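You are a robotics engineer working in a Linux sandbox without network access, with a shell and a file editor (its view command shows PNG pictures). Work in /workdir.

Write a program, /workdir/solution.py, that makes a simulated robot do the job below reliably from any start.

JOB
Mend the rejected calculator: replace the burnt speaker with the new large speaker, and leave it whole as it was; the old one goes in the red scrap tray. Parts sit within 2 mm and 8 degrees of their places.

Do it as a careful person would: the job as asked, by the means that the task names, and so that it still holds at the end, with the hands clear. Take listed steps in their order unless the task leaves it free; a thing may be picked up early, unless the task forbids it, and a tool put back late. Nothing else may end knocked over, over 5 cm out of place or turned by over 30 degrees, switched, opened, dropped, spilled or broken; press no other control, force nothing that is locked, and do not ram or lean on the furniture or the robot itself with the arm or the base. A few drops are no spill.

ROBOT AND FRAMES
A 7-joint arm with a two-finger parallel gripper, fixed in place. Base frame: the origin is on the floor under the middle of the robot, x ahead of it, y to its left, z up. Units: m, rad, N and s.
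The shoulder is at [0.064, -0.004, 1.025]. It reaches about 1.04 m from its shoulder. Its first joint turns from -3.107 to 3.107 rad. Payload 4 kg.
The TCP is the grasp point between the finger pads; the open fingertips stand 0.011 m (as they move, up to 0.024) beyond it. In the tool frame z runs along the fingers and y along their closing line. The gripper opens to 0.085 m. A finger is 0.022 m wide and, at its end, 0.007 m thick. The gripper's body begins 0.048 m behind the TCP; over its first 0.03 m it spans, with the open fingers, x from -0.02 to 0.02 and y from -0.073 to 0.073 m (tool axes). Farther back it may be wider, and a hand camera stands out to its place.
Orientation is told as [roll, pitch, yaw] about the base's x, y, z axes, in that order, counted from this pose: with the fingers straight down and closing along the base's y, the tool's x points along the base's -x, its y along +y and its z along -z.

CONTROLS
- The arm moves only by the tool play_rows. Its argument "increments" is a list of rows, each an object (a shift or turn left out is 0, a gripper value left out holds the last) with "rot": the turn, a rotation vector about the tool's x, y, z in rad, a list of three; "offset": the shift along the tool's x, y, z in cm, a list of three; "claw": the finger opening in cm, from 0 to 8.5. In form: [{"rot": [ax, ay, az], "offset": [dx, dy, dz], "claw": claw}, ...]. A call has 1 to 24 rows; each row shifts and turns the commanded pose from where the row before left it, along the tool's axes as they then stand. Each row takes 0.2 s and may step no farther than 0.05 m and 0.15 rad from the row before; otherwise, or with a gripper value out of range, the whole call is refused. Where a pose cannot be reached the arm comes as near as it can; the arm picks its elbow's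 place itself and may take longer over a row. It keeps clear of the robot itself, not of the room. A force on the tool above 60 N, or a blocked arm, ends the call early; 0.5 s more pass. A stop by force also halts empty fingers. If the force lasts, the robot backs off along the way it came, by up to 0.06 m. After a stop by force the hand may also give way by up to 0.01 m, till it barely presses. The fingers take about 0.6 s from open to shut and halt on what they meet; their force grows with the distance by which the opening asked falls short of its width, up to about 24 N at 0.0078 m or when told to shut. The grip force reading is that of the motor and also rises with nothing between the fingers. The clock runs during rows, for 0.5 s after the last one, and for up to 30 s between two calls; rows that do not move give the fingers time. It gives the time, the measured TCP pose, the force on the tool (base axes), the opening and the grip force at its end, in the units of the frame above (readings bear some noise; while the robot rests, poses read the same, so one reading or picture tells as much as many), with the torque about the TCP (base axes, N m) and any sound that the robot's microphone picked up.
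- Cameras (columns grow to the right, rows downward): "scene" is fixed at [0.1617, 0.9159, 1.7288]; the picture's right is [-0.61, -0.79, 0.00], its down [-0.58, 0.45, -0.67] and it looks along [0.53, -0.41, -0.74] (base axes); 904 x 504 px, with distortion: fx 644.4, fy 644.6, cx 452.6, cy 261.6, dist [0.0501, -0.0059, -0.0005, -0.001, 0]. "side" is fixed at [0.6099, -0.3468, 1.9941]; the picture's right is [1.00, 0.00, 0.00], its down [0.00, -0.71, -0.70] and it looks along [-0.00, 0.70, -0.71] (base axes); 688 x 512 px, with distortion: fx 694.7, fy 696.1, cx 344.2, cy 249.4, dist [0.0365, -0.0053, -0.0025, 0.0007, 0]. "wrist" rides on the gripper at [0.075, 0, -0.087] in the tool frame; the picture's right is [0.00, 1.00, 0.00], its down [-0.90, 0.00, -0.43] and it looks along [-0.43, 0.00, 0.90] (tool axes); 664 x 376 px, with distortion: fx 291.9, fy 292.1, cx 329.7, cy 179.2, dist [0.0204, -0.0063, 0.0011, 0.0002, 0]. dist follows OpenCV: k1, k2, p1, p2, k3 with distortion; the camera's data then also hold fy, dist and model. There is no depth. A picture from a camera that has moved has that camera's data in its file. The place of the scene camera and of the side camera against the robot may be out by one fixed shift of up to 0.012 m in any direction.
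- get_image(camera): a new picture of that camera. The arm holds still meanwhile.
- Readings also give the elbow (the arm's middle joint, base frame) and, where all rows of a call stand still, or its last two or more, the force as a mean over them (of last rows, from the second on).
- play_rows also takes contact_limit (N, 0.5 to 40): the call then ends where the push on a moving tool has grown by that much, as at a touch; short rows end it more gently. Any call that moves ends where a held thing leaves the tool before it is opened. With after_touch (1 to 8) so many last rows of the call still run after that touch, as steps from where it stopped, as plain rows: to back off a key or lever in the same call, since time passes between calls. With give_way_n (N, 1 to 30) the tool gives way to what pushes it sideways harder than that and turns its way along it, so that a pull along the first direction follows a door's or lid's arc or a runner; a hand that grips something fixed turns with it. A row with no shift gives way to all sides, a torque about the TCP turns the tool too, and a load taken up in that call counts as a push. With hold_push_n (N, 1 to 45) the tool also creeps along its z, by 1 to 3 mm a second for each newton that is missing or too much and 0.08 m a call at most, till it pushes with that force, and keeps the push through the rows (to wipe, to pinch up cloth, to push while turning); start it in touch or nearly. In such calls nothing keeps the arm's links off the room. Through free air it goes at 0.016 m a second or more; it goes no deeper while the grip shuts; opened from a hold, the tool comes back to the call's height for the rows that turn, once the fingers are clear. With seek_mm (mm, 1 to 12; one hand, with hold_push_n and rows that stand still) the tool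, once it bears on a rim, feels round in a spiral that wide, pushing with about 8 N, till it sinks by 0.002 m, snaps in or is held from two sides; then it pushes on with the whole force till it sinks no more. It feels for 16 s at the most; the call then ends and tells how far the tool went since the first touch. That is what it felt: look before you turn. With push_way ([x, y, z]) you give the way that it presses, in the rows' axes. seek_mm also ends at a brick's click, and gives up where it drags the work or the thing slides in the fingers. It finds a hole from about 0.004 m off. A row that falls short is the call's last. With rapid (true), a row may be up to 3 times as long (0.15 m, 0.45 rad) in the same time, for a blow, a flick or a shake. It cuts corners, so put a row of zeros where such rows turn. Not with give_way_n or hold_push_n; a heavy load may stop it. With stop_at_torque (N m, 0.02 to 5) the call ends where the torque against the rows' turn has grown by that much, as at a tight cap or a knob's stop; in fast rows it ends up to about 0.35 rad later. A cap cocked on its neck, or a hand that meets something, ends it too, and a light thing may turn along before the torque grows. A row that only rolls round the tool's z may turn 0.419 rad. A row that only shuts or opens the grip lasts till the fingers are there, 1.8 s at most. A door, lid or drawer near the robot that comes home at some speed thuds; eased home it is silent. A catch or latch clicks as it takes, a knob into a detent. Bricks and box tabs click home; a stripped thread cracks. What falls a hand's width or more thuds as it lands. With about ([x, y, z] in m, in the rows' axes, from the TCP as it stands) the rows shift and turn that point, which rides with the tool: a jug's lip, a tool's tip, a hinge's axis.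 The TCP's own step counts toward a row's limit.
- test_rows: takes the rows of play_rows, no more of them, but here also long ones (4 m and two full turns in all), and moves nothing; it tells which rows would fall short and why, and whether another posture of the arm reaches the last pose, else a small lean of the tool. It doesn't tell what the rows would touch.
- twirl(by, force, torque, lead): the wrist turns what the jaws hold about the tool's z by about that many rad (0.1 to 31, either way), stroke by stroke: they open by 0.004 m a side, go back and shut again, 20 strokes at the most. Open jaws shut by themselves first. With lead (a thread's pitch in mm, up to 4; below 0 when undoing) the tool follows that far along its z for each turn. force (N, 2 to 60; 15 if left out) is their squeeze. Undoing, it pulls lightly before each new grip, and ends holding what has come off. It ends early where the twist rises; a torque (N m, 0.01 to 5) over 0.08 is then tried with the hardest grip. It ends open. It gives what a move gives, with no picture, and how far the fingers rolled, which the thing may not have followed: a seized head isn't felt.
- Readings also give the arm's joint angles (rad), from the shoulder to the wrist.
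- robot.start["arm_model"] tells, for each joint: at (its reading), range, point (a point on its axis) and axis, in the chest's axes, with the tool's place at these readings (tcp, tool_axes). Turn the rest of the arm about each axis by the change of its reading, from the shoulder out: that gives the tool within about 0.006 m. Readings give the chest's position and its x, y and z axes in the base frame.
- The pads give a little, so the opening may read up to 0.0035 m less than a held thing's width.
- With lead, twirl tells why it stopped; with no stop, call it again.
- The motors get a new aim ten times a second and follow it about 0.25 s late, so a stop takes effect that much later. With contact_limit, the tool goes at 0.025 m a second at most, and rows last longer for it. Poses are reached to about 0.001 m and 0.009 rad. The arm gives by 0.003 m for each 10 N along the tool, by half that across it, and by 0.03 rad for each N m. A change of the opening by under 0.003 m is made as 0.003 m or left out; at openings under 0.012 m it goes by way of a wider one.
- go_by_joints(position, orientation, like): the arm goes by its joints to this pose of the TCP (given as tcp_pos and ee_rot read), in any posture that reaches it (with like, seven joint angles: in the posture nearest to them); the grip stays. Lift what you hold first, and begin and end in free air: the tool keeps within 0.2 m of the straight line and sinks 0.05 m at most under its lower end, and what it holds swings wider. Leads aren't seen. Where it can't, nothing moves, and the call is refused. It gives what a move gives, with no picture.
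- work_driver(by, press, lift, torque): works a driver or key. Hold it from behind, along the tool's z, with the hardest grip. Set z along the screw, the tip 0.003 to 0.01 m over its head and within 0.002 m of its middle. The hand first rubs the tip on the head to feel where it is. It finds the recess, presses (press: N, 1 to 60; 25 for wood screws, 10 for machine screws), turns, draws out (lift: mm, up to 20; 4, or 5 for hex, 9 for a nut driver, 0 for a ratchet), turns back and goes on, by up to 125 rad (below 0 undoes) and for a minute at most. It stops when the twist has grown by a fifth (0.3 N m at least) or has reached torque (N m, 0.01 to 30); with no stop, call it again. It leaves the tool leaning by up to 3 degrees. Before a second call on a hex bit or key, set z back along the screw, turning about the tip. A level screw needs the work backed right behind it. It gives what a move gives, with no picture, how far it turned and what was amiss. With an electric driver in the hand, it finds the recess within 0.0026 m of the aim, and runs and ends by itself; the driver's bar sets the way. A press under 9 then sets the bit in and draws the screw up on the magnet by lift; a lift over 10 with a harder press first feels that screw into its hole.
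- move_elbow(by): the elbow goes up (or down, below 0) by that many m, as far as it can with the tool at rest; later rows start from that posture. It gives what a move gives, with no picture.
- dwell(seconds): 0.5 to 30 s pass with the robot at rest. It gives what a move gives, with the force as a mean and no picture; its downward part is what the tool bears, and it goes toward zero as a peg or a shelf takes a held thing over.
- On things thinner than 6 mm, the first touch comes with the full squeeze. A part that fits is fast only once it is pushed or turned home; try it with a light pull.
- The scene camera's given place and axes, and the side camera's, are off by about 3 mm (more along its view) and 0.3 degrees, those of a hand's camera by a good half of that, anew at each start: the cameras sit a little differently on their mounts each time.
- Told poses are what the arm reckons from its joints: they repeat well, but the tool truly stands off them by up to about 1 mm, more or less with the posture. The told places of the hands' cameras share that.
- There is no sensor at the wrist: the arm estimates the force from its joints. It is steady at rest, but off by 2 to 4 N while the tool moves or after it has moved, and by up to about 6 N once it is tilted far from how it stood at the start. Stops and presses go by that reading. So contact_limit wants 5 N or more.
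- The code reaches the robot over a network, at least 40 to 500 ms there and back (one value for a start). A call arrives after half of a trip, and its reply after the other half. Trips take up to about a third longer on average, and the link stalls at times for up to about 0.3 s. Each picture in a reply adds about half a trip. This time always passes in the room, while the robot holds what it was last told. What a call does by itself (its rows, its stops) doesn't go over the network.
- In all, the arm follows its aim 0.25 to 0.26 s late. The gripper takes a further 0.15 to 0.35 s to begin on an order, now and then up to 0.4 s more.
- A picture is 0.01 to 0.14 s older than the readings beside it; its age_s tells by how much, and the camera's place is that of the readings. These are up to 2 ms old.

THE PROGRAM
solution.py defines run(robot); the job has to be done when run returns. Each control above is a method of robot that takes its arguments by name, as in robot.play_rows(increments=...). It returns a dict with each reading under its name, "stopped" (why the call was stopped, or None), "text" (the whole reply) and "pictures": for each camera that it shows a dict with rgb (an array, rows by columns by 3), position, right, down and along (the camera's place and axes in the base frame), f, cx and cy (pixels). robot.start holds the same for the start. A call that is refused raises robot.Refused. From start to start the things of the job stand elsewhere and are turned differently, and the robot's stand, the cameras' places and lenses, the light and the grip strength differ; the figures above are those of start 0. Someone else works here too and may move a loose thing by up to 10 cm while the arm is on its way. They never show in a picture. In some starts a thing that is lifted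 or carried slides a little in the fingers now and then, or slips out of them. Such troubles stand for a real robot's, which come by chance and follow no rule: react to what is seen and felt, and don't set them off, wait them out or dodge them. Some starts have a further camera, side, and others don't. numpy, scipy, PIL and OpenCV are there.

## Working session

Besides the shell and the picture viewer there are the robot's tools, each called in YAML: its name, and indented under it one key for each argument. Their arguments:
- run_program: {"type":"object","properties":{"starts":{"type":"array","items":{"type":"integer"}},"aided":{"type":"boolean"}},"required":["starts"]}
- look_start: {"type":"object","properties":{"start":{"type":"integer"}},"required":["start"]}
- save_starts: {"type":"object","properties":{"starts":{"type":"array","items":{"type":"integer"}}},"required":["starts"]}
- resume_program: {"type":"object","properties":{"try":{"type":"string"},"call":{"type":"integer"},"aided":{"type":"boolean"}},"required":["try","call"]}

Start 0 reads:
t: 0.0
tcp_pos: [0.3408, 0.3087, 1.0903]
ee_rot: [0.0, 0.0, 0.002]
contact_force: [0.0, 0.0, 0.0]
moment: [0.0, 0.0, 0.0]
opening: 0.0851
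grasp_force: 0.2
joint angles: [0.784, 0.253, -0.061, 1.422, 0.016, 1.466, 2.299]
elbow: [0.1379, 0.0701, 1.4319]
chest position: [-0.0003, -0.0, 1.0247]
chest axes: [[1.0, 0.0004, 0.0], [-0.0004, 1.0, 0.0], [0.0, 0.0, 1.0]]
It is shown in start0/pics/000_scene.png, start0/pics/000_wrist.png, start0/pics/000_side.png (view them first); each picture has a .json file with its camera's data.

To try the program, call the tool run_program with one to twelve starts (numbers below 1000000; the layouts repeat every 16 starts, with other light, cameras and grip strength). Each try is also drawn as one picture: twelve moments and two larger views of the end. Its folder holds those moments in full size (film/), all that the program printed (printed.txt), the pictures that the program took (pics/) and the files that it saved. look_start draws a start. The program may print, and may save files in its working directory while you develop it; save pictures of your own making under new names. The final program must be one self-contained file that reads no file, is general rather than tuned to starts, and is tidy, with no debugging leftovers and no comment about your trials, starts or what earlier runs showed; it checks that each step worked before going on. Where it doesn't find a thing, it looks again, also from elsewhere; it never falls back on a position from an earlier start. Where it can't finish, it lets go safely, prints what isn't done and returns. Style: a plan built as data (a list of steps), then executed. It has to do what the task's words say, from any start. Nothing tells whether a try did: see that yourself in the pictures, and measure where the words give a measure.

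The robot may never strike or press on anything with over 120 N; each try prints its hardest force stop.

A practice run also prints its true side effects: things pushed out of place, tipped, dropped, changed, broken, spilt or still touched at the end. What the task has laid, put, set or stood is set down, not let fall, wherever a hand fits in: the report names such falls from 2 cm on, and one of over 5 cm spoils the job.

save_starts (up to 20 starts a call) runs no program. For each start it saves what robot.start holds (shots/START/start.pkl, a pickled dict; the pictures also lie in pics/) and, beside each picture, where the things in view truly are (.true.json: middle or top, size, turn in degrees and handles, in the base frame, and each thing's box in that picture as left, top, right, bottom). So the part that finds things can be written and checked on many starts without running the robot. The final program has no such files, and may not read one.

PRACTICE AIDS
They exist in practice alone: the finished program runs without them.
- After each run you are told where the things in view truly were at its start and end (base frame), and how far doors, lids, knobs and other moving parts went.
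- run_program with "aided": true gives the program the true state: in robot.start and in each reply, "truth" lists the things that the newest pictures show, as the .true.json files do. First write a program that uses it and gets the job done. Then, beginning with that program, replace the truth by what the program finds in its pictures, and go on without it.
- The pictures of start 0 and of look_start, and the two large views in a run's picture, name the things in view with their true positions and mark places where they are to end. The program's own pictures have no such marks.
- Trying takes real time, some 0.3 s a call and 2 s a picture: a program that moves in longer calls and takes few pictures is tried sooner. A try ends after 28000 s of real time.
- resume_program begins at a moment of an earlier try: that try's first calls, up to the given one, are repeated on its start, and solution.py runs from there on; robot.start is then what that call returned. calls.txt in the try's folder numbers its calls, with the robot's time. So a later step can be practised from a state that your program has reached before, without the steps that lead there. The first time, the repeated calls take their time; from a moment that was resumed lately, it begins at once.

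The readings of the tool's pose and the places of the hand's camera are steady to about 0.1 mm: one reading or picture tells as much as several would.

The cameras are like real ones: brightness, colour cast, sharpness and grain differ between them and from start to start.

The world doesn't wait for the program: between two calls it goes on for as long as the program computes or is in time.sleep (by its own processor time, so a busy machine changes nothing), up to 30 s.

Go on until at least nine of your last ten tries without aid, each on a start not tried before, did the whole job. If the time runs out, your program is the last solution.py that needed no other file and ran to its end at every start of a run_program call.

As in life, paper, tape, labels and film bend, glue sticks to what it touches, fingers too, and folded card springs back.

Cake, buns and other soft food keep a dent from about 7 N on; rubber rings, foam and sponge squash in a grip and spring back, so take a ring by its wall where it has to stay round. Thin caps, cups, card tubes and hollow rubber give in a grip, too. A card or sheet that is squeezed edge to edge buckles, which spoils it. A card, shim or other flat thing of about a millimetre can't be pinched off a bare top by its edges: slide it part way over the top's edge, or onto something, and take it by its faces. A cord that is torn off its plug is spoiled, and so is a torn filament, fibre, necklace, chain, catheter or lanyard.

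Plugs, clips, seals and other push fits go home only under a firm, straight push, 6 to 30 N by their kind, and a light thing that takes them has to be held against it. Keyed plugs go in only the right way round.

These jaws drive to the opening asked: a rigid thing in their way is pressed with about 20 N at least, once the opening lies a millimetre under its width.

```bash
cd /workdir; ls -laR . | head -50; cat start0/pics/*.json
```

```text
.:
total 16
drwxr-xr-x  4 agent agent 4096 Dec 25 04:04 .
drwxr-xr-x 22 root  root  4096 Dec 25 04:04 ..
drwxr-xr-x  2 agent agent 4096 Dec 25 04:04 pics
drwxr-xr-x  3 agent agent 4096 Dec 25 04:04 start0

./pics:
total 8
drwxr-xr-x 2 agent agent 4096 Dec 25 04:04 .
drwxr-xr-x 4 agent agent 4096 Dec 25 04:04 ..

./start0:
total 12
drwxr-xr-x 3 agent agent 4096 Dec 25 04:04 .
drwxr-xr-x 4 agent agent 4096 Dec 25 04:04 ..
drwxr-xr-x 2 agent agent 4096 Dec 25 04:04 pics

./start0/pics:
total 1524
drwxr-xr-x 2 agent agent   4096 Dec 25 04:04 .
drwxr-xr-x 3 agent agent   4096 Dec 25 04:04 ..
-rw-r--r-- 1 agent agent    276 Jan  1  1970 000_scene.json
-rw-r--r-- 1 agent agent 621134 Jan  1  1970 000_scene.png
-rw-r--r-- 1 agent agent    273 Jan  1  1970 000_side.json
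-rw-r--r-- 1 agent agent 577950 Jan  1  1970 000_side.png
-rw-r--r-- 1 agent agent    273 Jan  1  1970 000_wrist.json
-rw-r--r-- 1 agent agent 333550 Jan  1  1970 000_wrist.png
{"position": [0.1617, 0.9159, 1.7288], "right": [-0.6134, -0.7898, 0.0], "down": [-0.5849, 0.4543, -0.672], "along": [0.5307, -0.4122, -0.7406], "f": 644.4, "cx": 452.6, "cy": 261.6, "fy": 644.6, "dist": [0.0501, -0.0059, -0.0005, -0.001, 0], "model": "radial", "age_s": 0.08}{"position": [0.6099, -0.3468, 1.9941], "right": [1.0, 0.0006, 0.0], "down": [0.0005, -0.7139, -0.7002], "along": [-0.0004, 0.7002, -0.7139], "f": 694.7, "cx": 344.2, "cy": 249.4, "fy": 696.1, "dist": [0.0365, -0.0053, -0.0025, 0.0007, 0], "model": "radial", "age_s": 0.12}{"position": [0.2653, 0.3088, 1.1777], "right": [-0.0016, 1.0, -0.0005], "down": [0.9022, 0.0016, 0.4314], "along": [0.4314, 0.0001, -0.9022], "f": 291.9, "cx": 329.7, "cy": 179.2, "fy": 292.1, "dist": [0.0204, -0.0063, 0.0011, 0.0002, 0], "model": "radial", "age_s": 0.03}
```

View /workdir/start0/pics/000_scene.png

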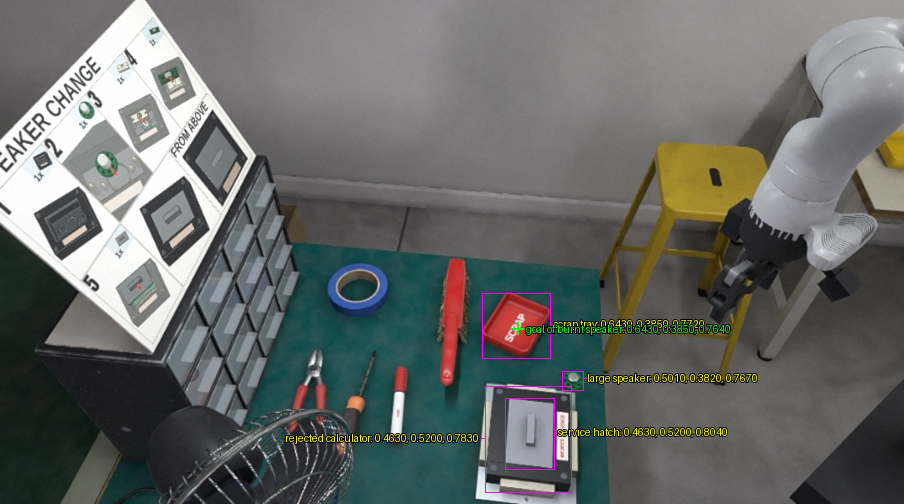

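View /workdir/start0/pics/000_wrist.png

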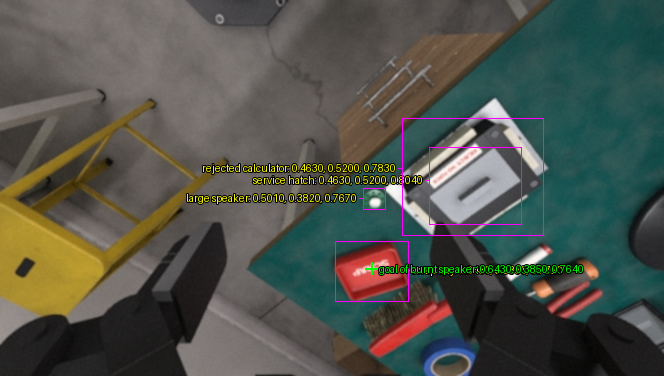

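View /workdir/start0/pics/000_side.png

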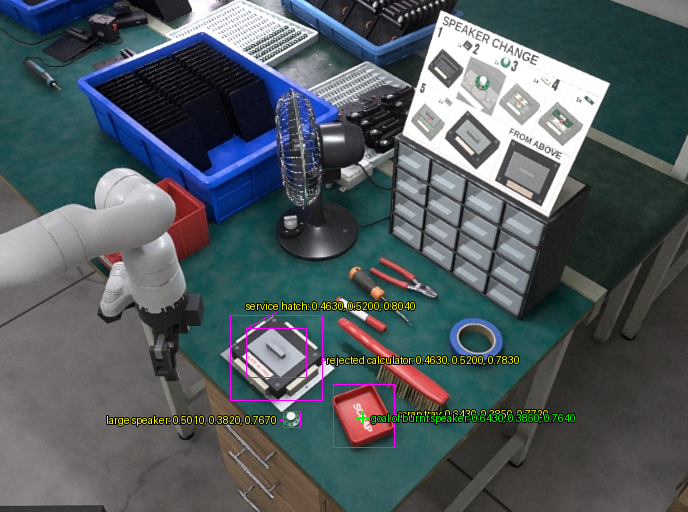

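save_starts:
  starts: [0,1,2,3,4,5,6,7,8,9,10,11,12,13,14,15]

```text
shots/0: start.pkl, pics/000_scene.true.json, pics/000_wrist.true.json, pics/000_side.true.json
shots/1: start.pkl, pics/000_scene.true.json, pics/000_wrist.true.json, pics/000_side.true.json
shots/2: start.pkl, pics/000_scene.true.json, pics/000_wrist.true.json, pics/000_side.true.json
shots/3: start.pkl, pics/000_scene.true.json, pics/000_wrist.true.json, pics/000_side.true.json
shots/4: start.pkl, pics/000_scene.true.json, pics/000_wrist.true.json, pics/000_side.true.json
shots/5: start.pkl, pics/000_scene.true.json, pics/000_wrist.true.json, pics/000_side.true.json
shots/6: start.pkl, pics/000_scene.true.json, pics/000_wrist.true.json, pics/000_side.true.json
shots/7: start.pkl, pics/000_scene.true.json, pics/000_wrist.true.json, pics/000_side.true.json
shots/8: start.pkl, pics/000_scene.true.json, pics/000_wrist.true.json, pics/000_side.true.json
shots/9: start.pkl, pics/000_scene.true.json, pics/000_wrist.true.json, pics/000_side.true.json
shots/10: start.pkl, pics/000_scene.true.json, pics/000_wrist.true.json, pics/000_side.true.json
shots/11: start.pkl, pics/000_scene.true.json, pics/000_wrist.true.json, pics/000_side.true.json
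shots/12: start.pkl, pics/000_scene.true.json, pics/000_wrist.true.json, pics/000_side.true.json
shots/13: start.pkl, pics/000_scene.true.json, pics/000_wrist.true.json, pics/000_side.true.json
shots/14: start.pkl, pics/000_scene.true.json, pics/000_wrist.true.json, pics/000_side.true.json
shots/15: start.pkl, pics/000_scene.true.json, pics/000_wrist.true.json, pics/000_side.true.json
```

```bash
cd /workdir; ls -R shots | head -40; nproc; python3 -c "import cv2,scipy,numpy,sys;print(cv2.__version__,scipy.__version__,numpy.__version__,sys.version)"; pip list 2>/dev/null | head -50
```

```text
shots:
0
1
10
11
12
13
14
15
2
3
4
5
6
7
8
9

shots/0:
pics
start.pkl

shots/0/pics:
000_scene.json
000_scene.png
000_scene.true.json
000_side.json
000_side.png
000_side.true.json
000_wrist.json
000_wrist.png
000_wrist.true.json

shots/1:
pics
start.pkl

shots/1/pics:
000_scene.json
000_scene.png
2
4.12.0 1.16.1 2.3.5 3.13.15 (main, Aug  5 2026, 12:25:43) [GCC 15.3.0]
```

```bash
cd /workdir; cat shots/0/pics/000_scene.true.json; echo; python3 -c "
import pickle
s=pickle.load(open('shots/0/start.pkl','rb'))
for k,v in s.items():
    if k=='pictures':
        for c,p in v.items(): print(c,{a:(b.shape if a=='rgb' else b) for a,b in p.items()})
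    else: print(k,v)
"
python3 -c "
import json,pickle
for i in range(16):
    s=pickle.load(open(f'shots/{i}/start.pkl','rb'))
    print(i,s['tcp_pos'],s['ee_rot'],s.get('chest position'),{c:p['rgb'].shape for c,p in s['pictures'].items()})
    seen={}
    for c in s['pictures']:
        t=json.load(open(f'shots/{i}/pics/000_{c}.true.json'))
        print('   ',c,t)
" | cut -c1-1500 | head -30
```

```text
{"time_s": 0.0, "things": [{"name": "large speaker", "centre": [0.501, 0.382, 0.767], "size": [0.036, 0.036, 0.014], "yaw": -126.0, "tilt": 0, "foot_top_z": [0.76, 0.774], "box": [562, 371, 583, 390]}, {"name": "service hatch", "centre": [0.463, 0.52, 0.804], "size": [0.109, 0.071, 0.016], "yaw": -45.0, "tilt": 0, "foot_top_z": [0.796, 0.812], "box": [505, 398, 554, 469]}, {"name": "red scrap tray", "top": [0.643, 0.385, 0.764], "size": [0.104, 0.084], "yaw": -67.0}, {"name": "rejected calculator", "centre": [0.463, 0.52, 0.783], "size": [0.15, 0.125, 0.035], "yaw": -45.0, "tilt": 0, "foot_top_z": [0.765, 0.8], "box": [485, 386, 571, 492]}, {"name": "scrap tray", "centre": [0.643, 0.385, 0.772], "size": [0.11, 0.09, 0.025], "yaw": -67.0, "tilt": 0, "foot_top_z": [0.76, 0.785], "box": [482, 293, 550, 358]}]}
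stopped None
text t: 0.0
tcp_pos: [0.3408, 0.3087, 1.0903]
ee_rot: [0.0, 0.0, 0.002]
contact_force: [0.0, 0.0, 0.0]
moment: [0.0, 0.0, 0.0]
opening: 0.0851
grasp_force: 0.2
joint angles: [0.784, 0.253, -0.061, 1.422, 0.016, 1.466, 2.299]
elbow: [0.1379, 0.0701, 1.4319]
chest position: [-0.0003, -0.0, 1.0247]
chest axes: [[1.0, 0.0004, 0.0], [-0.0004, 1.0, 0.0], [0.0, 0.0, 1.0]]
t 0.0
tcp_pos [0.3408, 0.3087, 1.0903]
ee_rot [0.0, 0.0, 0.002]
contact_force [0.0, 0.0, 0.0]
moment [0.0, 0.0, 0.0]
opening 0.0851
grasp_force 0.2
joint angles [0.784, 0.253, -0.061, 1.422, 0.016, 1.466, 2.299]
elbow [0.1379, 0.0701, 1.4319]
chest position [-0.0003, -0.0, 1.0247]
chest axes [[1.0, 0.0004, 0.0], [-0.0004, 1.0, 0.0], [0.0, 0.0, 1.0]]
scene {'position': array([0.1617, 0.9159, 1.7288]), 'right': array([-0.6134, -0.7898,  0.    ]), 'down': array([-0.5849,  0.4543, -0.672 ]), 'along': array([ 0.5307, -0.4122, -0.7406]), 'f': 644.4, 'cx': 452.6, 'cy': 261.6, 'fy': 644.6, 'dist': array([ 0.0501, -0.0059, -0.0005, -0.001 ,  0.    ]), 'model': 'radial', 'age_s': 0.08, 'rgb': (504, 904, 3)}
wrist {'position': array([0.2653, 0.3088, 1.1777]), 'right': array([-1.6e-03,  1.0e+00, -5.0e-04]), 'down': array([0.9022, 0.0016, 0.4314]), 'along': array([ 4.314e-01,  1.000e-04, -9.022e-01]), 'f': 291.9, 'cx': 329.7, 'cy': 179.2, 'fy': 292.1, 'dist': array([ 0.0204, -0.0063,  0.0011,  0.0002,  0.    ]), 'model': 'radial', 'age_s': 0.03, 'rgb': (376, 664, 3)}
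side {'position': array([ 0.6099, -0.3468,  1.9941]), 'right': array([1.e+00, 6.e-04, 0.e+00]), 'down': array([ 5.000e-04, -7.139e-01, -7.002e-01]), 'along': array([-4.000e-04,  7.002e-01, -7.139e-01]), 'f': 694.7, 'cx': 344.2, 'cy': 249.4, 'fy': 696.1, 'dist': array([ 0.0365, -0.0053, -0.0025,  0.0007,  0.    ]), 'model': 'radial', 'age_s': 0.12, 'rgb': (512, 688, 3)}
arm_model {'at': [0.78418, 0.25307, -0.06056, 1.42209, 0.01571, 1.4666, 2.2986], 'range': [[-3.05433, 3.05433], [-2.19911, 2.19911], [-3.05433, 3.05433], [0.03491, 2.53073], [-3.05433, 3.05433], [-2.04204, 2.04204], [-3.05433, 3.05433]], 'point': [[0.06, 0.0, -0.1284], [0.0638, -0.0038, 0.0], [0.1056, 0.0289, 0.2037], [0.1381, 0.0703, 0.4075], [0.271, 0.2295, 0.386], [0.3409, 0.3084, 0.375], [0.3409, 0.3085, 0.2075]], 'axis': [[0.0, 0.0, 1.0], [-0.7063, 0.7079, 0.0], [-0.1772, -0.1768, -0.9682], [-0.7464, 0.6653, 0.0151], [-0.6606, -0.7435, 0.1036], [-0.7476, 0.6641, -0.0006], [-0.0007, 0.0, 1.0]], 'slides': [False, False, False, False, False, False, False], 'tcp': [0.341, 0.3085, 0.0655], 'tool_axes': [[-1.0, -0.0014, -0.0007], [-0.0014, 1.0, 0.0], [0.0007, 0.0, -1.0]]}
0 [0.3408, 0.3087, 1.0903] [0.0, 0.0, 0.002] [-0.0003, -0.0, 1.0247] {'scene': (504, 904, 3), 'wrist': (376, 664, 3), 'side': (512, 688, 3)}
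    scene {'time_s': 0.0, 'things': [{'name': 'large speaker', 'centre': [0.501, 0.382, 0.767], 'size': [0.036, 0.036, 0.014], 'yaw': -126.0, 'tilt': 0, 'foot_top_z': [0.76, 0.774], 'box': [562, 371, 583, 390]}, {'name': 'service hatch', 'centre': [0.463, 0.52, 0.804], 'size': [0.109, 0.071, 0.016], 'yaw': -45.0, 'tilt': 0, 'foot_top_z': [0.796, 0.812], 'box': [505, 398, 554, 469]}, {'name': 'red scrap tray', 'top': [0.643, 0.385, 0.764], 'size': [0.104, 0.084], 'yaw': -67.0}, {'name': 'rejected calculator', 'centre': [0.463, 0.52, 0.783], 'size': [0.15, 0.125, 0.035], 'yaw': -45.0, 'tilt': 0, 'foot_top_z': [0.765, 0.8], 'box': [485, 386, 571, 492]}, {'name': 'scrap tray', 'centre': [0.643, 0.385, 0.772], 'size': [0.11, 0.09, 0.025], 'yaw': -67.0, 'tilt': 0, 'foot_top_z': [0.76, 0.785], 'box': [482, 293, 550, 358]}]}
    wrist {'time_s': 0.0, 'things': [{'name': 'large speaker', 'centre': [0.501, 0.382, 0.767], 'size': [0.036, 0.036, 0.014], 'yaw': -126.0, 'tilt': 0, 'foot_top_z': [0.76, 0.774], 'box': [363, 188, 385, 209]}, {'name': 'service hatch', 'centre': [0.463, 0.52, 0.804], 'size': [0.109, 0.071, 0.016], 'yaw': -45.0, 'tilt': 0, 'foot_top_z': [0.796, 0.812], 'box': [429, 147, 521, 224]}, {'name': 'red scrap tray', 'top': [0.643, 0.385, 0.764], 'size': [0.104, 0.084], 'yaw': -67.0}, {'name': 'rejected calculator', 'centre': [0.463, 0.52, 0.783], 'size': [0.15, 0.125, 0.035], 'yaw': -45.0, 'tilt': 0, 'foot_top_z': [0.765, 0.8], 'box': [402, 118, 543, 235]}, {'name': 'scrap tray', 'centre': [0.643, 0.385, 0.772], 'size': [0.11, 0.09, 0.025], 'yaw': -67.0, 'tilt': 0, 'foot_top_z': [0.76, 0.785], 'box': [335, 241, 408, 301]}]}
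    side {'time_s': 0.0, 'things': [{'name': 'large speaker', 'centre': [0.501, 0.382, 0.767], 'size': [0.036, 0.036, 0.014], 'yaw': -126.0, 'tilt': 0, 'foot_top_z': [0.76, 0.774], 'box': [283, 411, 300, 427]}, {'name': 'service hatch', 'centre': [0.463, 0.52, 0.804], 'size': [0.109, 0.071, 0.016], 'yaw': -45.0, 'tilt': 0, 'foot_top_z': [0.796, 0.812], 'box': [246, 328, 306, 377]}, {'name': 'red scrap tray', 'top': [0.643, 0.385, 0.764], 'size': [0.104, 0.084], 'yaw': -67.0}, {'name': 'rejected calculator', 'centre': [0.463, 0.52, 0.783], 'size': [0.15, 0.125, 0.035], 'yaw': -45.0, 'tilt': 0, 'foot_top_z': [0.765, 0.8], 'box': [230, 315, 322, 400]}, {'name': 'scrap tray', 'centre': [0.643, 0.385, 0.772], 'size': [0.11, 0.09, 0.025], 'yaw': -67.0, 'tilt': 0, 'foot_top_z': [0.76, 0.785], 'box': [333, 384, 394, 447]}]}
1 [0.2772, 0.3666, 1.0802] [0.0, 0.0, 0.0] [0.0, 0.0, 1.0248] {'scene': (504, 904, 3), 'wrist': (376, 664, 3), 'side': (512, 688, 3)}
    scene {'time_s': 0.0, 'things': [{'name': 'large speaker', 'centre': [0.623, 0.212, 0.767], 'size': [0.036, 0.036, 0.014], 'yaw': -28.0, 'tilt': 0, 'foot_top_z': [0.76, 0.774], 'box': [388, 404, 406, 420]}, {'name': 'service hatch', 'centre': [0.534, 0.378, 0.804], 'size': [0.109, 0.071, 0.016], 'yaw': -45.0, 'tilt': 0, 'foot_top_z': [0.796, 0.812], 'box': [355, 308, 407, 354]}, {'name': 'red scrap tray', 'top': [0.718, 0.143, 0.764], 'size': [0.104, 0.084], 'yaw': -72.0}, {'name': 'rejected calculator', 'centre': [0.534, 0.378, 0.783], 'size': [0.15, 0.125, 0.035], 'yaw': -45.0, 'tilt': 0, 'foot_top_z': [0.765, 0.8], 'box': [339, 298, 423, 375]}, {'name': 'red reject bin', 'centre': [0.212, 0.707, 0.822], 'size': [0.15, 0.235, 0.125], 'yaw': -45.0, 'tilt': 0, 'foot_top_z': [0.76, 0.885], 'handles': [[0.131, 0.626, 0.825]],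 'box': [242, 159, 355, 256]}]}
    wrist {'time_s': 0.0, 'things': [{'name': 'large speaker', 'centre': [0.623, 0.212, 0.767], 'size': [0.036, 0.036, 0.014], 'yaw': -28.0, 'tilt': 0, 'foot_top_z': [0.76, 0.774], 'box': [237, 282, 257, 299]}, {'name': 'service hatch', 'centre': [0.534, 0.378, 0.804], 'size': [0.109, 0.071, 0.016], 'yaw': -45.0, 'tilt': 0, 'foot_top_z': [0.796, 0.812], 'box': [299, 234, 376, 295]}, {'name': 'red scrap tray', 'top': [0.718, 0.143, 0.764], 'size': [0.104, 0.084], 'yaw': -72.0}, {'name': 'rejected calculator', 'centre': [0.534, 0.378, 0.783], 'size': [0.15, 0.125, 0.035], 'yaw': -45.0, 'tilt': 0, 'foot_top_z': [0.765, 0.8], 'box': [278, 206, 397, 310]}, {'name': 'red reject bin', 'centre': [0.212, 0.707, 0.822], 'size': [0.15, 0.235, 0.125], 'yaw': -45.0, 'tilt': 0, 'foot_top_z': [0.76, 0.885], 'handles': [[0.131, 0.626, 0.825]], 'box': [501, -20, 682, 187]}]}
    side {'time_s': 0.0, 'things': [{'name': 'large speaker', 'centre': [0.623, 0.212, 0.767], 'size': [0.036, 0.036, 0.014], 'yaw': -28.0, 'tilt': 0, 'foot_top_z': [0.76, 0.774], 'box': [474, 352, 493, 368]}, {'name': 'service hatch', 'centre': [0.534, 0.378, 0.804], 'size': [0.109, 0.071, 0.016], 'yaw': -45.0, 'tilt': 0, 'foot_top_z': [0.796, 0.812], 'box': [399, 382, 459, 448]}, {'name': 'red scrap tray', 'top': [0.718, 0.143, 0.764], 'size': [0.104, 0.084], 'yaw': -72.0}, {'name': 'rejected calculator', 'centre': [0.534, 0.378, 0.783], 'size': [0.15, 0.125, 0.035], 'yaw': -45.0, 'tilt': 0, 'foot_top_z': [0.765, 0.8], 'box': [379, 369, 477, 475]}, {'name': 'red reject bin', 'centre': [0.212, 0.707, 0.822], 'size': [0.15, 0.235, 0.125], 'yaw': -45.0, 'tilt': 0, 'foot_top_z': [0.76, 0.885], 'handles': [[0.131, 0.626, 0.825]]}]}
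2 [0.2063, 0.3139, 1.1042] [0.0, 0.0, 0.0] [0.0, -0.0001, 1.0248] {'scene': (504, 904, 3), 'wrist': (376, 664, 3), 'side': (512, 688, 3)}
    scene {'time_s': 0.0, 'things': [{'name': 'large speaker', 'centre': [0.486, 0.338, 0.767], 'size': [0.036, 0.036, 0.014], 'yaw': 91.0, 'tilt': 0, 'foot_top_z': [0.76, 0.774], 'box': [420, 415, 440, 433]}, {'name': 'service hatch', 'centre': [0.428, 0.485, 0.804], 'size': [0.109, 0.071, 0.016], 'yaw': -45.0, 'tilt': 0, 'foot_top_z': [0.796, 0.812], 'box': [377, 331, 439, 375]}, {'name': 'red scrap tray', 'top': [0.597, 0.293, 0.764], 'size': [0.104, 0.084], 'yaw': -54.0}, {'name': 'rejected calculator', 'centre': [0.428, 0.485, 0.783], 'size': [0.15, 0.125, 0.035], 'yaw': -45.0, 'tilt': 0, 'foot_top_z': [0.765, 0.8], 'box': [360, 321, 457, 400]}]}
    wrist {'time_s': 0.0, 'things': [{'name': 'large speaker', 'centre': [0.486, 0.338, 0.767], 'size': [0.036, 0.036, 0.014], 'yaw': 91.0, 'tilt': 0, 'foot_top_z': [0.76, 0.774], 'box': [332, 244, 351, 262]}, {'name': 'service hatch', 'centre': [0.428, 0.485, 0.804], 'size': [0.109, 0.071, 0.016], 'yaw': -45.0, 'tilt': 0, 'foot_top_z': [0.796, 0.812], 'box': [393, 207, 474, 271]}, {'name': 'red scrap tray', 'top': [0.597, 0.293, 0.764], 'size': [0.104, 0.084], 'yaw': -54.0}, {'name': 'rejected calculator', 'centre': [0.428, 0.485, 0.783], 'size': [0.15, 0.125, 0.035], 'yaw': -45.0, 'tilt': 0, 'foot_top_z': [0.765, 0.8], 'box': [371, 178, 494, 285]}]}
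    side {'time_s': 0.0, 'things': [{'name': 'large speaker', 'centre': [0.486, 0.338, 0.767], 'size': [0.036, 0.036, 0.014], 'yaw': 91.0, 'tilt': 0, 'foot_top_z': [0.76, 0.774], 'box': [441, 343, 460, 358]}, {'name': 'service hatch', 'centre': [0.428, 0.485, 0.804], 'size': [0.109, 0.071, 0.016], 'yaw': -45.0, 'tilt': 0, 'foot_top_z': [0.796, 0.812], 'box': [401, 370, 444, 426]}, {'name': 'red scrap tray', 'top': [0.597, 0.293, 0.764], 'size': [0.104, 0.084], 'yaw': -54.0}, {'name': 'rejected calculator', 'centre': [0.428, 0.485, 0.783], 'size': [0.15, 0.125, 0.035], 'yaw': -45.0, 'tilt': 0, 'foot_top_z': [0.765, 0.8], 'box': [384, 361, 462, 449]}]}
3 [0.2487, 0.3865, 1.0466] [0.002, -0.002, -0.001] [0.0001, -0.0001, 1.0248] {'scene': (504, 904, 3), 'wrist': (376, 664, 3), 'side': (512, 688, 3)}
    scene {'time_s': 0.0, 'things': [{'name': 'large speaker', 'centre': [0.562, 0.314, 0.767], 'size': [0.036, 0.036, 0.014], 'yaw': 135.0, 'tilt': 0, 'foot_top_z': [0.76, 0.774], 'box': [548, 354, 565, 369]}, {'name': 'service hatch', 'centre': [0.498, 0.485, 0.804], 'size': [0.109, 0.071, 0.016], 'yaw': -45.0, 'tilt': 0, 'foot_top_z': [0.796, 0.812], 'box': [468, 375, 522, 434]}, {'name': 'red scrap tray', 'top': [0.709, 0.288, 0.764], 'size': [0.104, 0.084], 'yaw': -33.0}, {'name': 'rejected calculator', 'centre': [0.498, 0.485, 0.783], 'size': [0.15, 0.125, 0.035], 'yaw': -45.0, 'tilt': 0, 'foot_top_z': [0.765, 0.8], 'box': [452, 363, 538, 456]}]}
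    wrist {'time_s': 0.0, 'things': [{'name': 'large speaker', 'centre': [0.562, 0.314, 0.767], 'size': [0.036, 0.036, 0.014], 'yaw': 135.0, 'tilt': 0, 'foot_top_z': [0.76, 0.774], 'box': [276, 284, 298, 302]}, {'name': 'service hatch', 'centre': [0.498, 0.485, 0.804], 'size': [0.109, 0.071, 0.016], 'yaw': -45.0, 'tilt': 0, 'foot_top_z': [0.796, 0.812], 'box': [353, 245, 435, 311]}, {'name': 'red scrap tray', 'top': [0.709, 0.288, 0.764], 'size': [0.104, 0.084], 'yaw': -33.0}, {'name': 'rejected calculator', 'centre': [0.498, 0.485, 0.783], 'size': [0.15, 0.125, 0.035], 'yaw': -45.0, 'tilt': 0, 'foot_top_z': [0.765, 0.8], 'box': [331, 213, 441, 325]}]}
    side {'time_s': 0.0, 'things': [{'name': 'large speaker', 'centre': [0.562, 0.314, 0.767], 'size': [0.036, 0.036, 0.014], 'yaw': 135.0, 'tilt': 0, 'foot_top_z': [0.76, 0.774], 'box': [238, 359, 256, 376]}, {'name': 'service hatch', 'centre': [0.498, 0.485, 0.804], 'size': [0.109, 0.071, 0.016], 'yaw': -45.0, 'tilt': 0, 'foot_top_z': [0.796, 0.812], 'box': [259, 263, 296, 308]}, {'name': 'red scrap tray', 'top': [0.709, 0.288, 0.764], 'size': [0.104, 0.084], 'yaw': -33.0}, {'name': 'rejected calculator', 'centre': [0.498, 0.485, 0.783], 'size': [0.15, 0.125, 0.035], 'yaw': -45.0, 'tilt': 0, 'foot_top_z': [0.765, 0.8], 'box': [246, 254, 311, 326]}]}
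4 [0.4541, 0.0686, 1.0433] [0.0, 0.002, 0.002] [0.0001, 0.0002, 1.0248] {'scene': (504, 904, 3), 'wrist': (376, 664, 3), 'side': (512, 688, 3)}
    scene {'time_s': 0.0, 'things': [{'name': 'large speaker', 'centre': [0.539, 0.33, 0.767], 'size': [0.036, 0.036, 0.014], 'yaw': 27.0, 'tilt': 0, 'foot_top_z': [0.76, 0.774], 'box': [554, 364, 572, 382]}, {'name': 'service hatch', 'centre': [0.463, 0.52, 0.804], 'size': [0.109, 0.071, 0.016], 'yaw': -45.0, 'tilt': 0, 'foot_top_z': [0.796, 0.812], 'box': [457, 396, 518, 467]}, {'name': 'red scrap tray', 'top': [0.614, 0.412, 0.764], 'size': [0.104, 0.084], 'yaw': -90.0}]}
    wrist {'time_s': 0.0, 'things': [{'name': 'large speaker', 'centre': [0.539, 0.33, 0.767], 'size': [0.036, 0.036, 0.014], 'yaw': 27.0, 'tilt': 0, 'foot_top_z': [0.76, 0.774], 'box': [506, 157, 534, 182]}, {'name': 'service hatch', 'centre': [0.463, 0.52, 0.804], 'size': [0.109, 0.071, 0.016], 'yaw': -45.0, 'tilt': 0, 'foot_top_z': [0.796, 0.812], 'box': [664, 121, 681, 164]}, {'name': 'red scrap tray', 'top': [0.614, 0.412, 0.764], 'size': [0.104, 0.084], 'yaw': -90.0}]}
    side {'time_s': 0.0, 'things': [{'name': 'large speaker', 'centre': [0.539, 0.33, 0.767], 'size': [0.036, 0.036, 0.014], 'yaw': 27.0, 'tilt': 0, 'foot_top_z': [0.76, 0.774], 'box': [258, 442, 278, 463]}, {'name': 'service hatch', 'centre': [0.463, 0.52, 0.804], 'size': [0.109, 0.071, 0.016], 'yaw': -45.0, 'tilt': 0, 'foot_top_z': [0.796, 0.812], 'box': [244, 315, 298, 371]}, {'name': 'red scrap tray', 'top': [0.614, 0.412, 0.764], 'size': [0.104, 0.084], 'yaw': -90.0}]}
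5 [0.0274, 0.4586, 1.0256] [-0.002, 0.0, 0.0] [-0.0001, 0.0001, 1.0248] {'scene': (504, 904, 3), 'wrist': (376, 664, 3), 'side': (512, 688, 3)}
    scene {'time_s': 0.0, 'things': [{'name': 'large speaker', 'centre': [0.434, 0.295, 0.767], 'size': [0.036, 0.036, 0.014], 'yaw': 1.0, 'tilt': 0, 'foot_top_z': [0.76, 0.774], 'box': [429, 398, 446, 416]}, {'name': 'service hatch', 'centre': [0.392, 0.449, 0.804], 'size': [0.109, 0.071, 0.016], 'yaw': -45.0, 'tilt': 0, 'foot_top_z': [0.796, 0.812], 'box': [393, 315, 448, 360]}, {'name': 'red scrap tray', 'top': [0.567, 0.235, 0.764], 'size': [0.104, 0.084], 'yaw': -27.0}, {'name': 'red reject bin', 'centre': [0.07, 0.778, 0.822], 'size': [0.15, 0.235, 0.125], 'yaw': -45.0, 'tilt': 0, 'foot_top_z': [0.76, 0.885], 'handles': [[-0.011, 0.697, 0.825]], 'box': [245, 185, 358, 284]}, {'name': 'rejected calculator', 'centre': [0.392, 0.449, 0.783], 'size': [0.15, 0.125, 0.035], 'yaw': -45.0, 'tilt': 0, 'foot_top_z': [0.765, 0.8], 'box': [377, 303, 462, 381]}]}
    wrist {'time_s': 0.0, 'things': [{'name': 'large speaker', 'centre': [0.434, 0.295, 0.767], 'size': [0.036, 0.036, 0.014], 'yaw': 1.0, 'tilt': 0, 'foot_top_z': [0.76, 0.774], 'box': [228, 330, 249, 348]}, {'name': 'service hatch', 'centre': [0.392, 0.449, 0.804], 'size': [0.109, 0.071, 0.016], 'yaw': -45.0, 'tilt': 0, 'foot_top_z': [0.796, 0.812], 'box': [286, 313, 364, 367]}, {'name': 'red scrap tray', 'top': [0.567, 0.235, 0.764], 'size': [0.104, 0.084], 'yaw': -27.0}, {'name': 'red reject bin', 'centre': [0.07, 0.778, 0.822], 'size': [0.15, 0.235, 0.125], 'yaw': -45.0, 'tilt': 0, 'foot_top_z': [0.76, 0.885], 'handles': [[-0.011, 0.697, 0.825]], 'box': [488, 20, 682, 300]}, {'name': 'rejected calculator', 'centre': [0.392, 0.449, 0.783], 'size': [0.15, 0.125, 0.035], 'yaw':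 -45.0, 'tilt': 0, 'foot_top_z': [0.765, 0.8], 'box': [265, 281, 385, 376]}]}
    side {'time_s': 0.0, 'things': [{'name': 'large speaker', 'centre': [0.434, 0.295, 0.767], 'size': [0.036, 0.036, 0.014], 'yaw': 1.0, 'tilt': 0, 'foot_top_z': [0.76, 0.774], 'box': [444, 333, 462, 348]}, {'name': 'service hatch', 'centre': [0.392, 0.449, 0.804], 'size': [0.109, 0.071, 0.016], 'yaw': -45.0, 'tilt': 0, 'foot_top_z': [0.796, 0.812], 'box': [393, 362, 433, 419]}, {'name': 'red scrap tray', 'top': [0.567, 0.235, 0.764], 'size': [0.104, 0.084], 'yaw': -27.0}, {'name': 'red reject bin', 'centre': [0.07, 0.778, 0.822], 'size': [0.15, 0.235, 0.125], 'yaw': -45.0, 'tilt': 0, 'foot_top_z': [0.76, 0.885], 'handles': [[-0.011, 0.697, 0.825]]}, {'name': 'rejected calculator', 'centre': [0.392, 0.449, 0.783], 'size': [0.15, 0.125, 0.035], 'yaw': -45.0, 'tilt': 0, 'foot_top_z': [0.765, 0.8], 'box': [377, 351, 449, 439]}]}
6 [0.2043, 0.4122, 1.0691] [0.0, 0.0, 0.0] [0.0, -0.0, 1.0248] {'scene': (504, 904, 3), 'wrist': (376, 664, 3), 'side': (512, 688, 3)}
    scene {'time_s': 0.0, 'things': [{'name': 'large speaker', 'centre': [0.52, 0.276, 0.767], 'size': [0.036, 0.036, 0.014], 'yaw': -174.0, 'tilt': 0, 'foot_top_z': [0.76, 0.774], 'box': [355, 439, 378, 459]}, {'name': 'service hatch', 'centre': [0.463, 0.449, 0.804], 'size': [0.109, 0.071, 0.016], 'yaw': -45.0, 'tilt': 0, 'foot_top_z': [0.796, 0.812], 'box': [358, 331, 412, 379]}, {'name': 'red scrap tray', 'top': [0.63, 0.329, 0.764], 'size': [0.104, 0.084], 'yaw': -173.0}, {'name': 'rejected calculator', 'centre': [0.463, 0.449, 0.783], 'size': [0.15, 0.125, 0.035], 'yaw': -45.0, 'tilt': 0, 'foot_top_z': [0.765, 0.8], 'box': [341, 321, 430, 405]}]}
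    wrist {'time_s': 0.0, 'things': [{'name': 'large speaker', 'centre': [0.52, 0.276, 0.767], 'size': [0.036, 0.036, 0.014], 'yaw': -174.0, 'tilt': 0, 'foot_top_z': [0.76, 0.774], 'box': [244, 274, 264, 291]}, {'name': 'service hatch', 'centre': [0.463, 0.449, 0.804], 'size': [0.109, 0.071, 0.016], 'yaw': -45.0, 'tilt': 0, 'foot_top_z': [0.796, 0.812], 'box': [313, 238, 392, 301]}, {'name': 'red scrap tray', 'top': [0.63, 0.329, 0.764], 'size': [0.104, 0.084], 'yaw': -173.0}, {'name': 'rejected calculator', 'centre': [0.463, 0.449, 0.783], 'size': [0.15, 0.125, 0.035], 'yaw': -45.0, 'tilt': 0, 'foot_top_z': [0.765, 0.8], 'box': [292, 209, 413, 315]}]}
    side {'time_s': 0.0, 'things': [{'name': 'large speaker', 'centre': [0.52, 0.276, 0.767], 'size': [0.036, 0.036, 0.014], 'yaw': -174.0, 'tilt': 0, 'foot_top_z': [0.76, 0.774], 'box': [301, 387, 316, 400]}, {'name': 'service hatch', 'centre': [0.463, 0.449, 0.804], 'size': [0.109, 0.071, 0.016], 'yaw': -45.0, 'tilt': 0, 'foot_top_z': [0.796, 0.812], 'box': [267, 314, 314, 350]}, {'name': 'red scrap tray', 'top': [0.63, 0.329, 0.764], 'size': [0.104, 0.084], 'yaw': -173.0}, {'name': 'rejected calculator', 'centre': [0.463, 0.449, 0.783], 'size': [0.15, 0.125, 0.035], 'yaw': -45.0, 'tilt': 0, 'foot_top_z': [0.765, 0.8], 'box': [254, 305, 327, 368]}]}
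7 [0.4483, 0.1032, 1.0499] [-0.001, -0.002, 0.0] [0.0, 0.0, 1.0249] {'scene': (504, 904, 3), 'wrist': (376, 664, 3), 'side': (512, 688, 3)}
    scene {'time_s': 0.0, 'things': [{'name': 'large speaker', 'centre': [0.601, 0.352, 0.767], 'size': [0.036, 0.036, 0.014], 'yaw': 114.0, 'tilt': 0, 'foot_top_z': [0.76, 0.774], 'box': [391, 453, 414, 473]}, {'name': 'service hatch', 'centre': [0.534, 0.52, 0.804], 'size': [0.109, 0.071, 0.016], 'yaw': -45.0, 'tilt': 0, 'foot_top_z': [0.796, 0.812], 'box': [357, 348, 421, 396]}, {'name': 'red scrap tray', 'top': [0.703, 0.424, 0.764], 'size': [0.104, 0.084], 'yaw': -49.0}]}
```

```bash
cd /workdir; python3 -c "
import json,pickle,numpy as np
for i in range(16):
    s=pickle.load(open(f'shots/{i}/start.pkl','rb'))
    seen={}
    for c in s['pictures']:
        t=json.load(open(f'shots/{i}/pics/000_{c}.true.json'))
        for th in t['things']: seen[th['name']]=th
    print(i,s['tcp_pos'],list(s['pictures']),'sh',s['arm_model']['point'][1], '|', ' | '.join(f\"{n[:14]} {v.get('centre',v.get('top'))} {v['yaw']}\" for n,v in seen.items() if n in('large speaker','service hatch','red scrap tray')), [n for n in seen if n not in ('large speaker','service hatch','red scrap tray')])
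"
python3 -c "
import cv2,numpy as np
ims=[cv2.resize(cv2.imread(f'shots/{i}/pics/000_scene.png'),(678,378),interpolation=cv2.INTER_AREA) for i in range(16)]
cv2.imwrite('pics/m1.png',np.vstack([np.hstack(ims[r*3:r*3+3]) for r in range(3)]))
cv2.imwrite('pics/m2.png',np.vstack([np.hstack((ims+ims)[9+r*3:9+r*3+3]) for r in range(3)]))
im=cv2.imread('shots/0/pics/000_scene.png')
cv2.imwrite('pics/z.png',cv2.resize(im[0:360,0:270],None,fx=3.5,fy=3.5,interpolation=cv2.INTER_CUBIC))
"
```

```text
0 [0.3408, 0.3087, 1.0903] ['scene', 'wrist', 'side'] sh [0.0638, -0.0038, 0.0] | large speaker [0.501, 0.382, 0.767] -126.0 | service hatch [0.463, 0.52, 0.804] -45.0 | red scrap tray [0.643, 0.385, 0.764] -67.0 ['rejected calculator', 'scrap tray']
1 [0.2772, 0.3666, 1.0802] ['scene', 'wrist', 'side'] sh [0.0646, -0.0028, 0.0] | large speaker [0.623, 0.212, 0.767] -28.0 | service hatch [0.534, 0.378, 0.804] -45.0 | red scrap tray [0.718, 0.143, 0.764] -72.0 ['rejected calculator', 'red reject bin']
2 [0.2063, 0.3139, 1.1042] ['scene', 'wrist', 'side'] sh [0.0649, -0.0023, 0.0] | large speaker [0.486, 0.338, 0.767] 91.0 | service hatch [0.428, 0.485, 0.804] -45.0 | red scrap tray [0.597, 0.293, 0.764] -54.0 ['rejected calculator']
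3 [0.2487, 0.3865, 1.0466] ['scene', 'wrist', 'side'] sh [0.0648, -0.0024, 0.0] | large speaker [0.562, 0.314, 0.767] 135.0 | service hatch [0.498, 0.485, 0.804] -45.0 | red scrap tray [0.709, 0.288, 0.764] -33.0 ['rejected calculator']
4 [0.4541, 0.0686, 1.0433] ['scene', 'wrist', 'side'] sh [0.057, -0.0045, 0.0] | large speaker [0.539, 0.33, 0.767] 27.0 | service hatch [0.463, 0.52, 0.804] -45.0 | red scrap tray [0.614, 0.412, 0.764] -90.0 []
5 [0.0274, 0.4586, 1.0256] ['scene', 'wrist', 'side'] sh [0.0654, 0.0004, 0.0] | large speaker [0.434, 0.295, 0.767] 1.0 | service hatch [0.392, 0.449, 0.804] -45.0 | red scrap tray [0.567, 0.235, 0.764] -27.0 ['red reject bin', 'rejected calculator']
6 [0.2043, 0.4122, 1.0691] ['scene', 'wrist', 'side'] sh [0.065, -0.0019, 0.0] | large speaker [0.52, 0.276, 0.767] -174.0 | service hatch [0.463, 0.449, 0.804] -45.0 | red scrap tray [0.63, 0.329, 0.764] -173.0 ['rejected calculator']
7 [0.4483, 0.1032, 1.0499] ['scene', 'wrist', 'side'] sh [0.0594, -0.0053, 0.0] | large speaker [0.601, 0.352, 0.767] 114.0 | service hatch [0.534, 0.52, 0.804] -45.0 | red scrap tray [0.703, 0.424, 0.764] -49.0 []
8 [0.4587, 0.0354, 1.1156] ['scene', 'wrist', 'side'] sh [0.0563, -0.0039, 0.0] | large speaker [0.543, 0.316, 0.767] -105.0 | service hatch [0.428, 0.414, 0.804] -45.0 | red scrap tray [0.62, 0.235, 0.764] -26.0 ['scrap tray']
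9 [0.3013, 0.3376, 1.1006] ['scene', 'wrist', 'side'] sh [0.0644, -0.0031, 0.0] | large speaker [0.525, 0.362, 0.767] -32.0 | service hatch [0.463, 0.52, 0.804] -45.0 | red scrap tray [0.641, 0.405, 0.764] -60.0 ['rejected calculator']
10 [0.4572, -0.049, 1.069] ['scene', 'wrist', 'side'] sh [0.0646, 0.0027, 0.0] | large speaker [0.565, 0.343, 0.767] -70.0 | service hatch [0.498, 0.485, 0.804] -45.0 | red scrap tray [0.659, 0.272, 0.764] -59.0 []
11 [0.4048, 0.2176, 1.1095] ['scene', 'wrist', 'side'] sh [0.0614, -0.0052, 0.0] | large speaker [0.553, 0.381, 0.767] -6.0 | service hatch [0.498, 0.555, 0.804] -45.0 | red scrap tray [0.696, 0.406, 0.764] -71.0 []
12 [0.1464, 0.3464, 1.0915] ['scene', 'wrist', 'side'] sh [0.0652, -0.0014, 0.0] | large speaker [0.523, 0.384, 0.767] -47.0 | service hatch [0.569, 0.485, 0.804] -45.0 | red scrap tray [0.678, 0.358, 0.764] -38.0 []
13 [0.4288, 0.1655, 1.0737] ['scene', 'wrist', 'side'] sh [0.06, -0.0054, 0.0] | large speaker [0.495, 0.362, 0.767] -90.0 | service hatch [0.392, 0.449, 0.804] -45.0 | red scrap tray [0.562, 0.278, 0.764] 25.0 ['scrap tray', 'rejected calculator', 'hand brush']
14 [0.1322, 0.4142, 1.1189] ['scene', 'wrist', 'side'] sh [0.0653, -0.0006, 0.0] | large speaker [0.497, 0.345, 0.767] 161.0 | service hatch [0.498, 0.485, 0.804] -45.0 | red scrap tray [0.623, 0.314, 0.764] -79.0 []
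15 [0.4601, 0.0066, 1.1178] ['scene', 'wrist', 'side'] sh [0.0642, 0.0033, 0.0] | large speaker [0.383, 0.45, 0.767] 50.0 | service hatch [0.463, 0.52, 0.804] -45.0 | red scrap tray [0.537, 0.359, 0.764] -45.0 []
```

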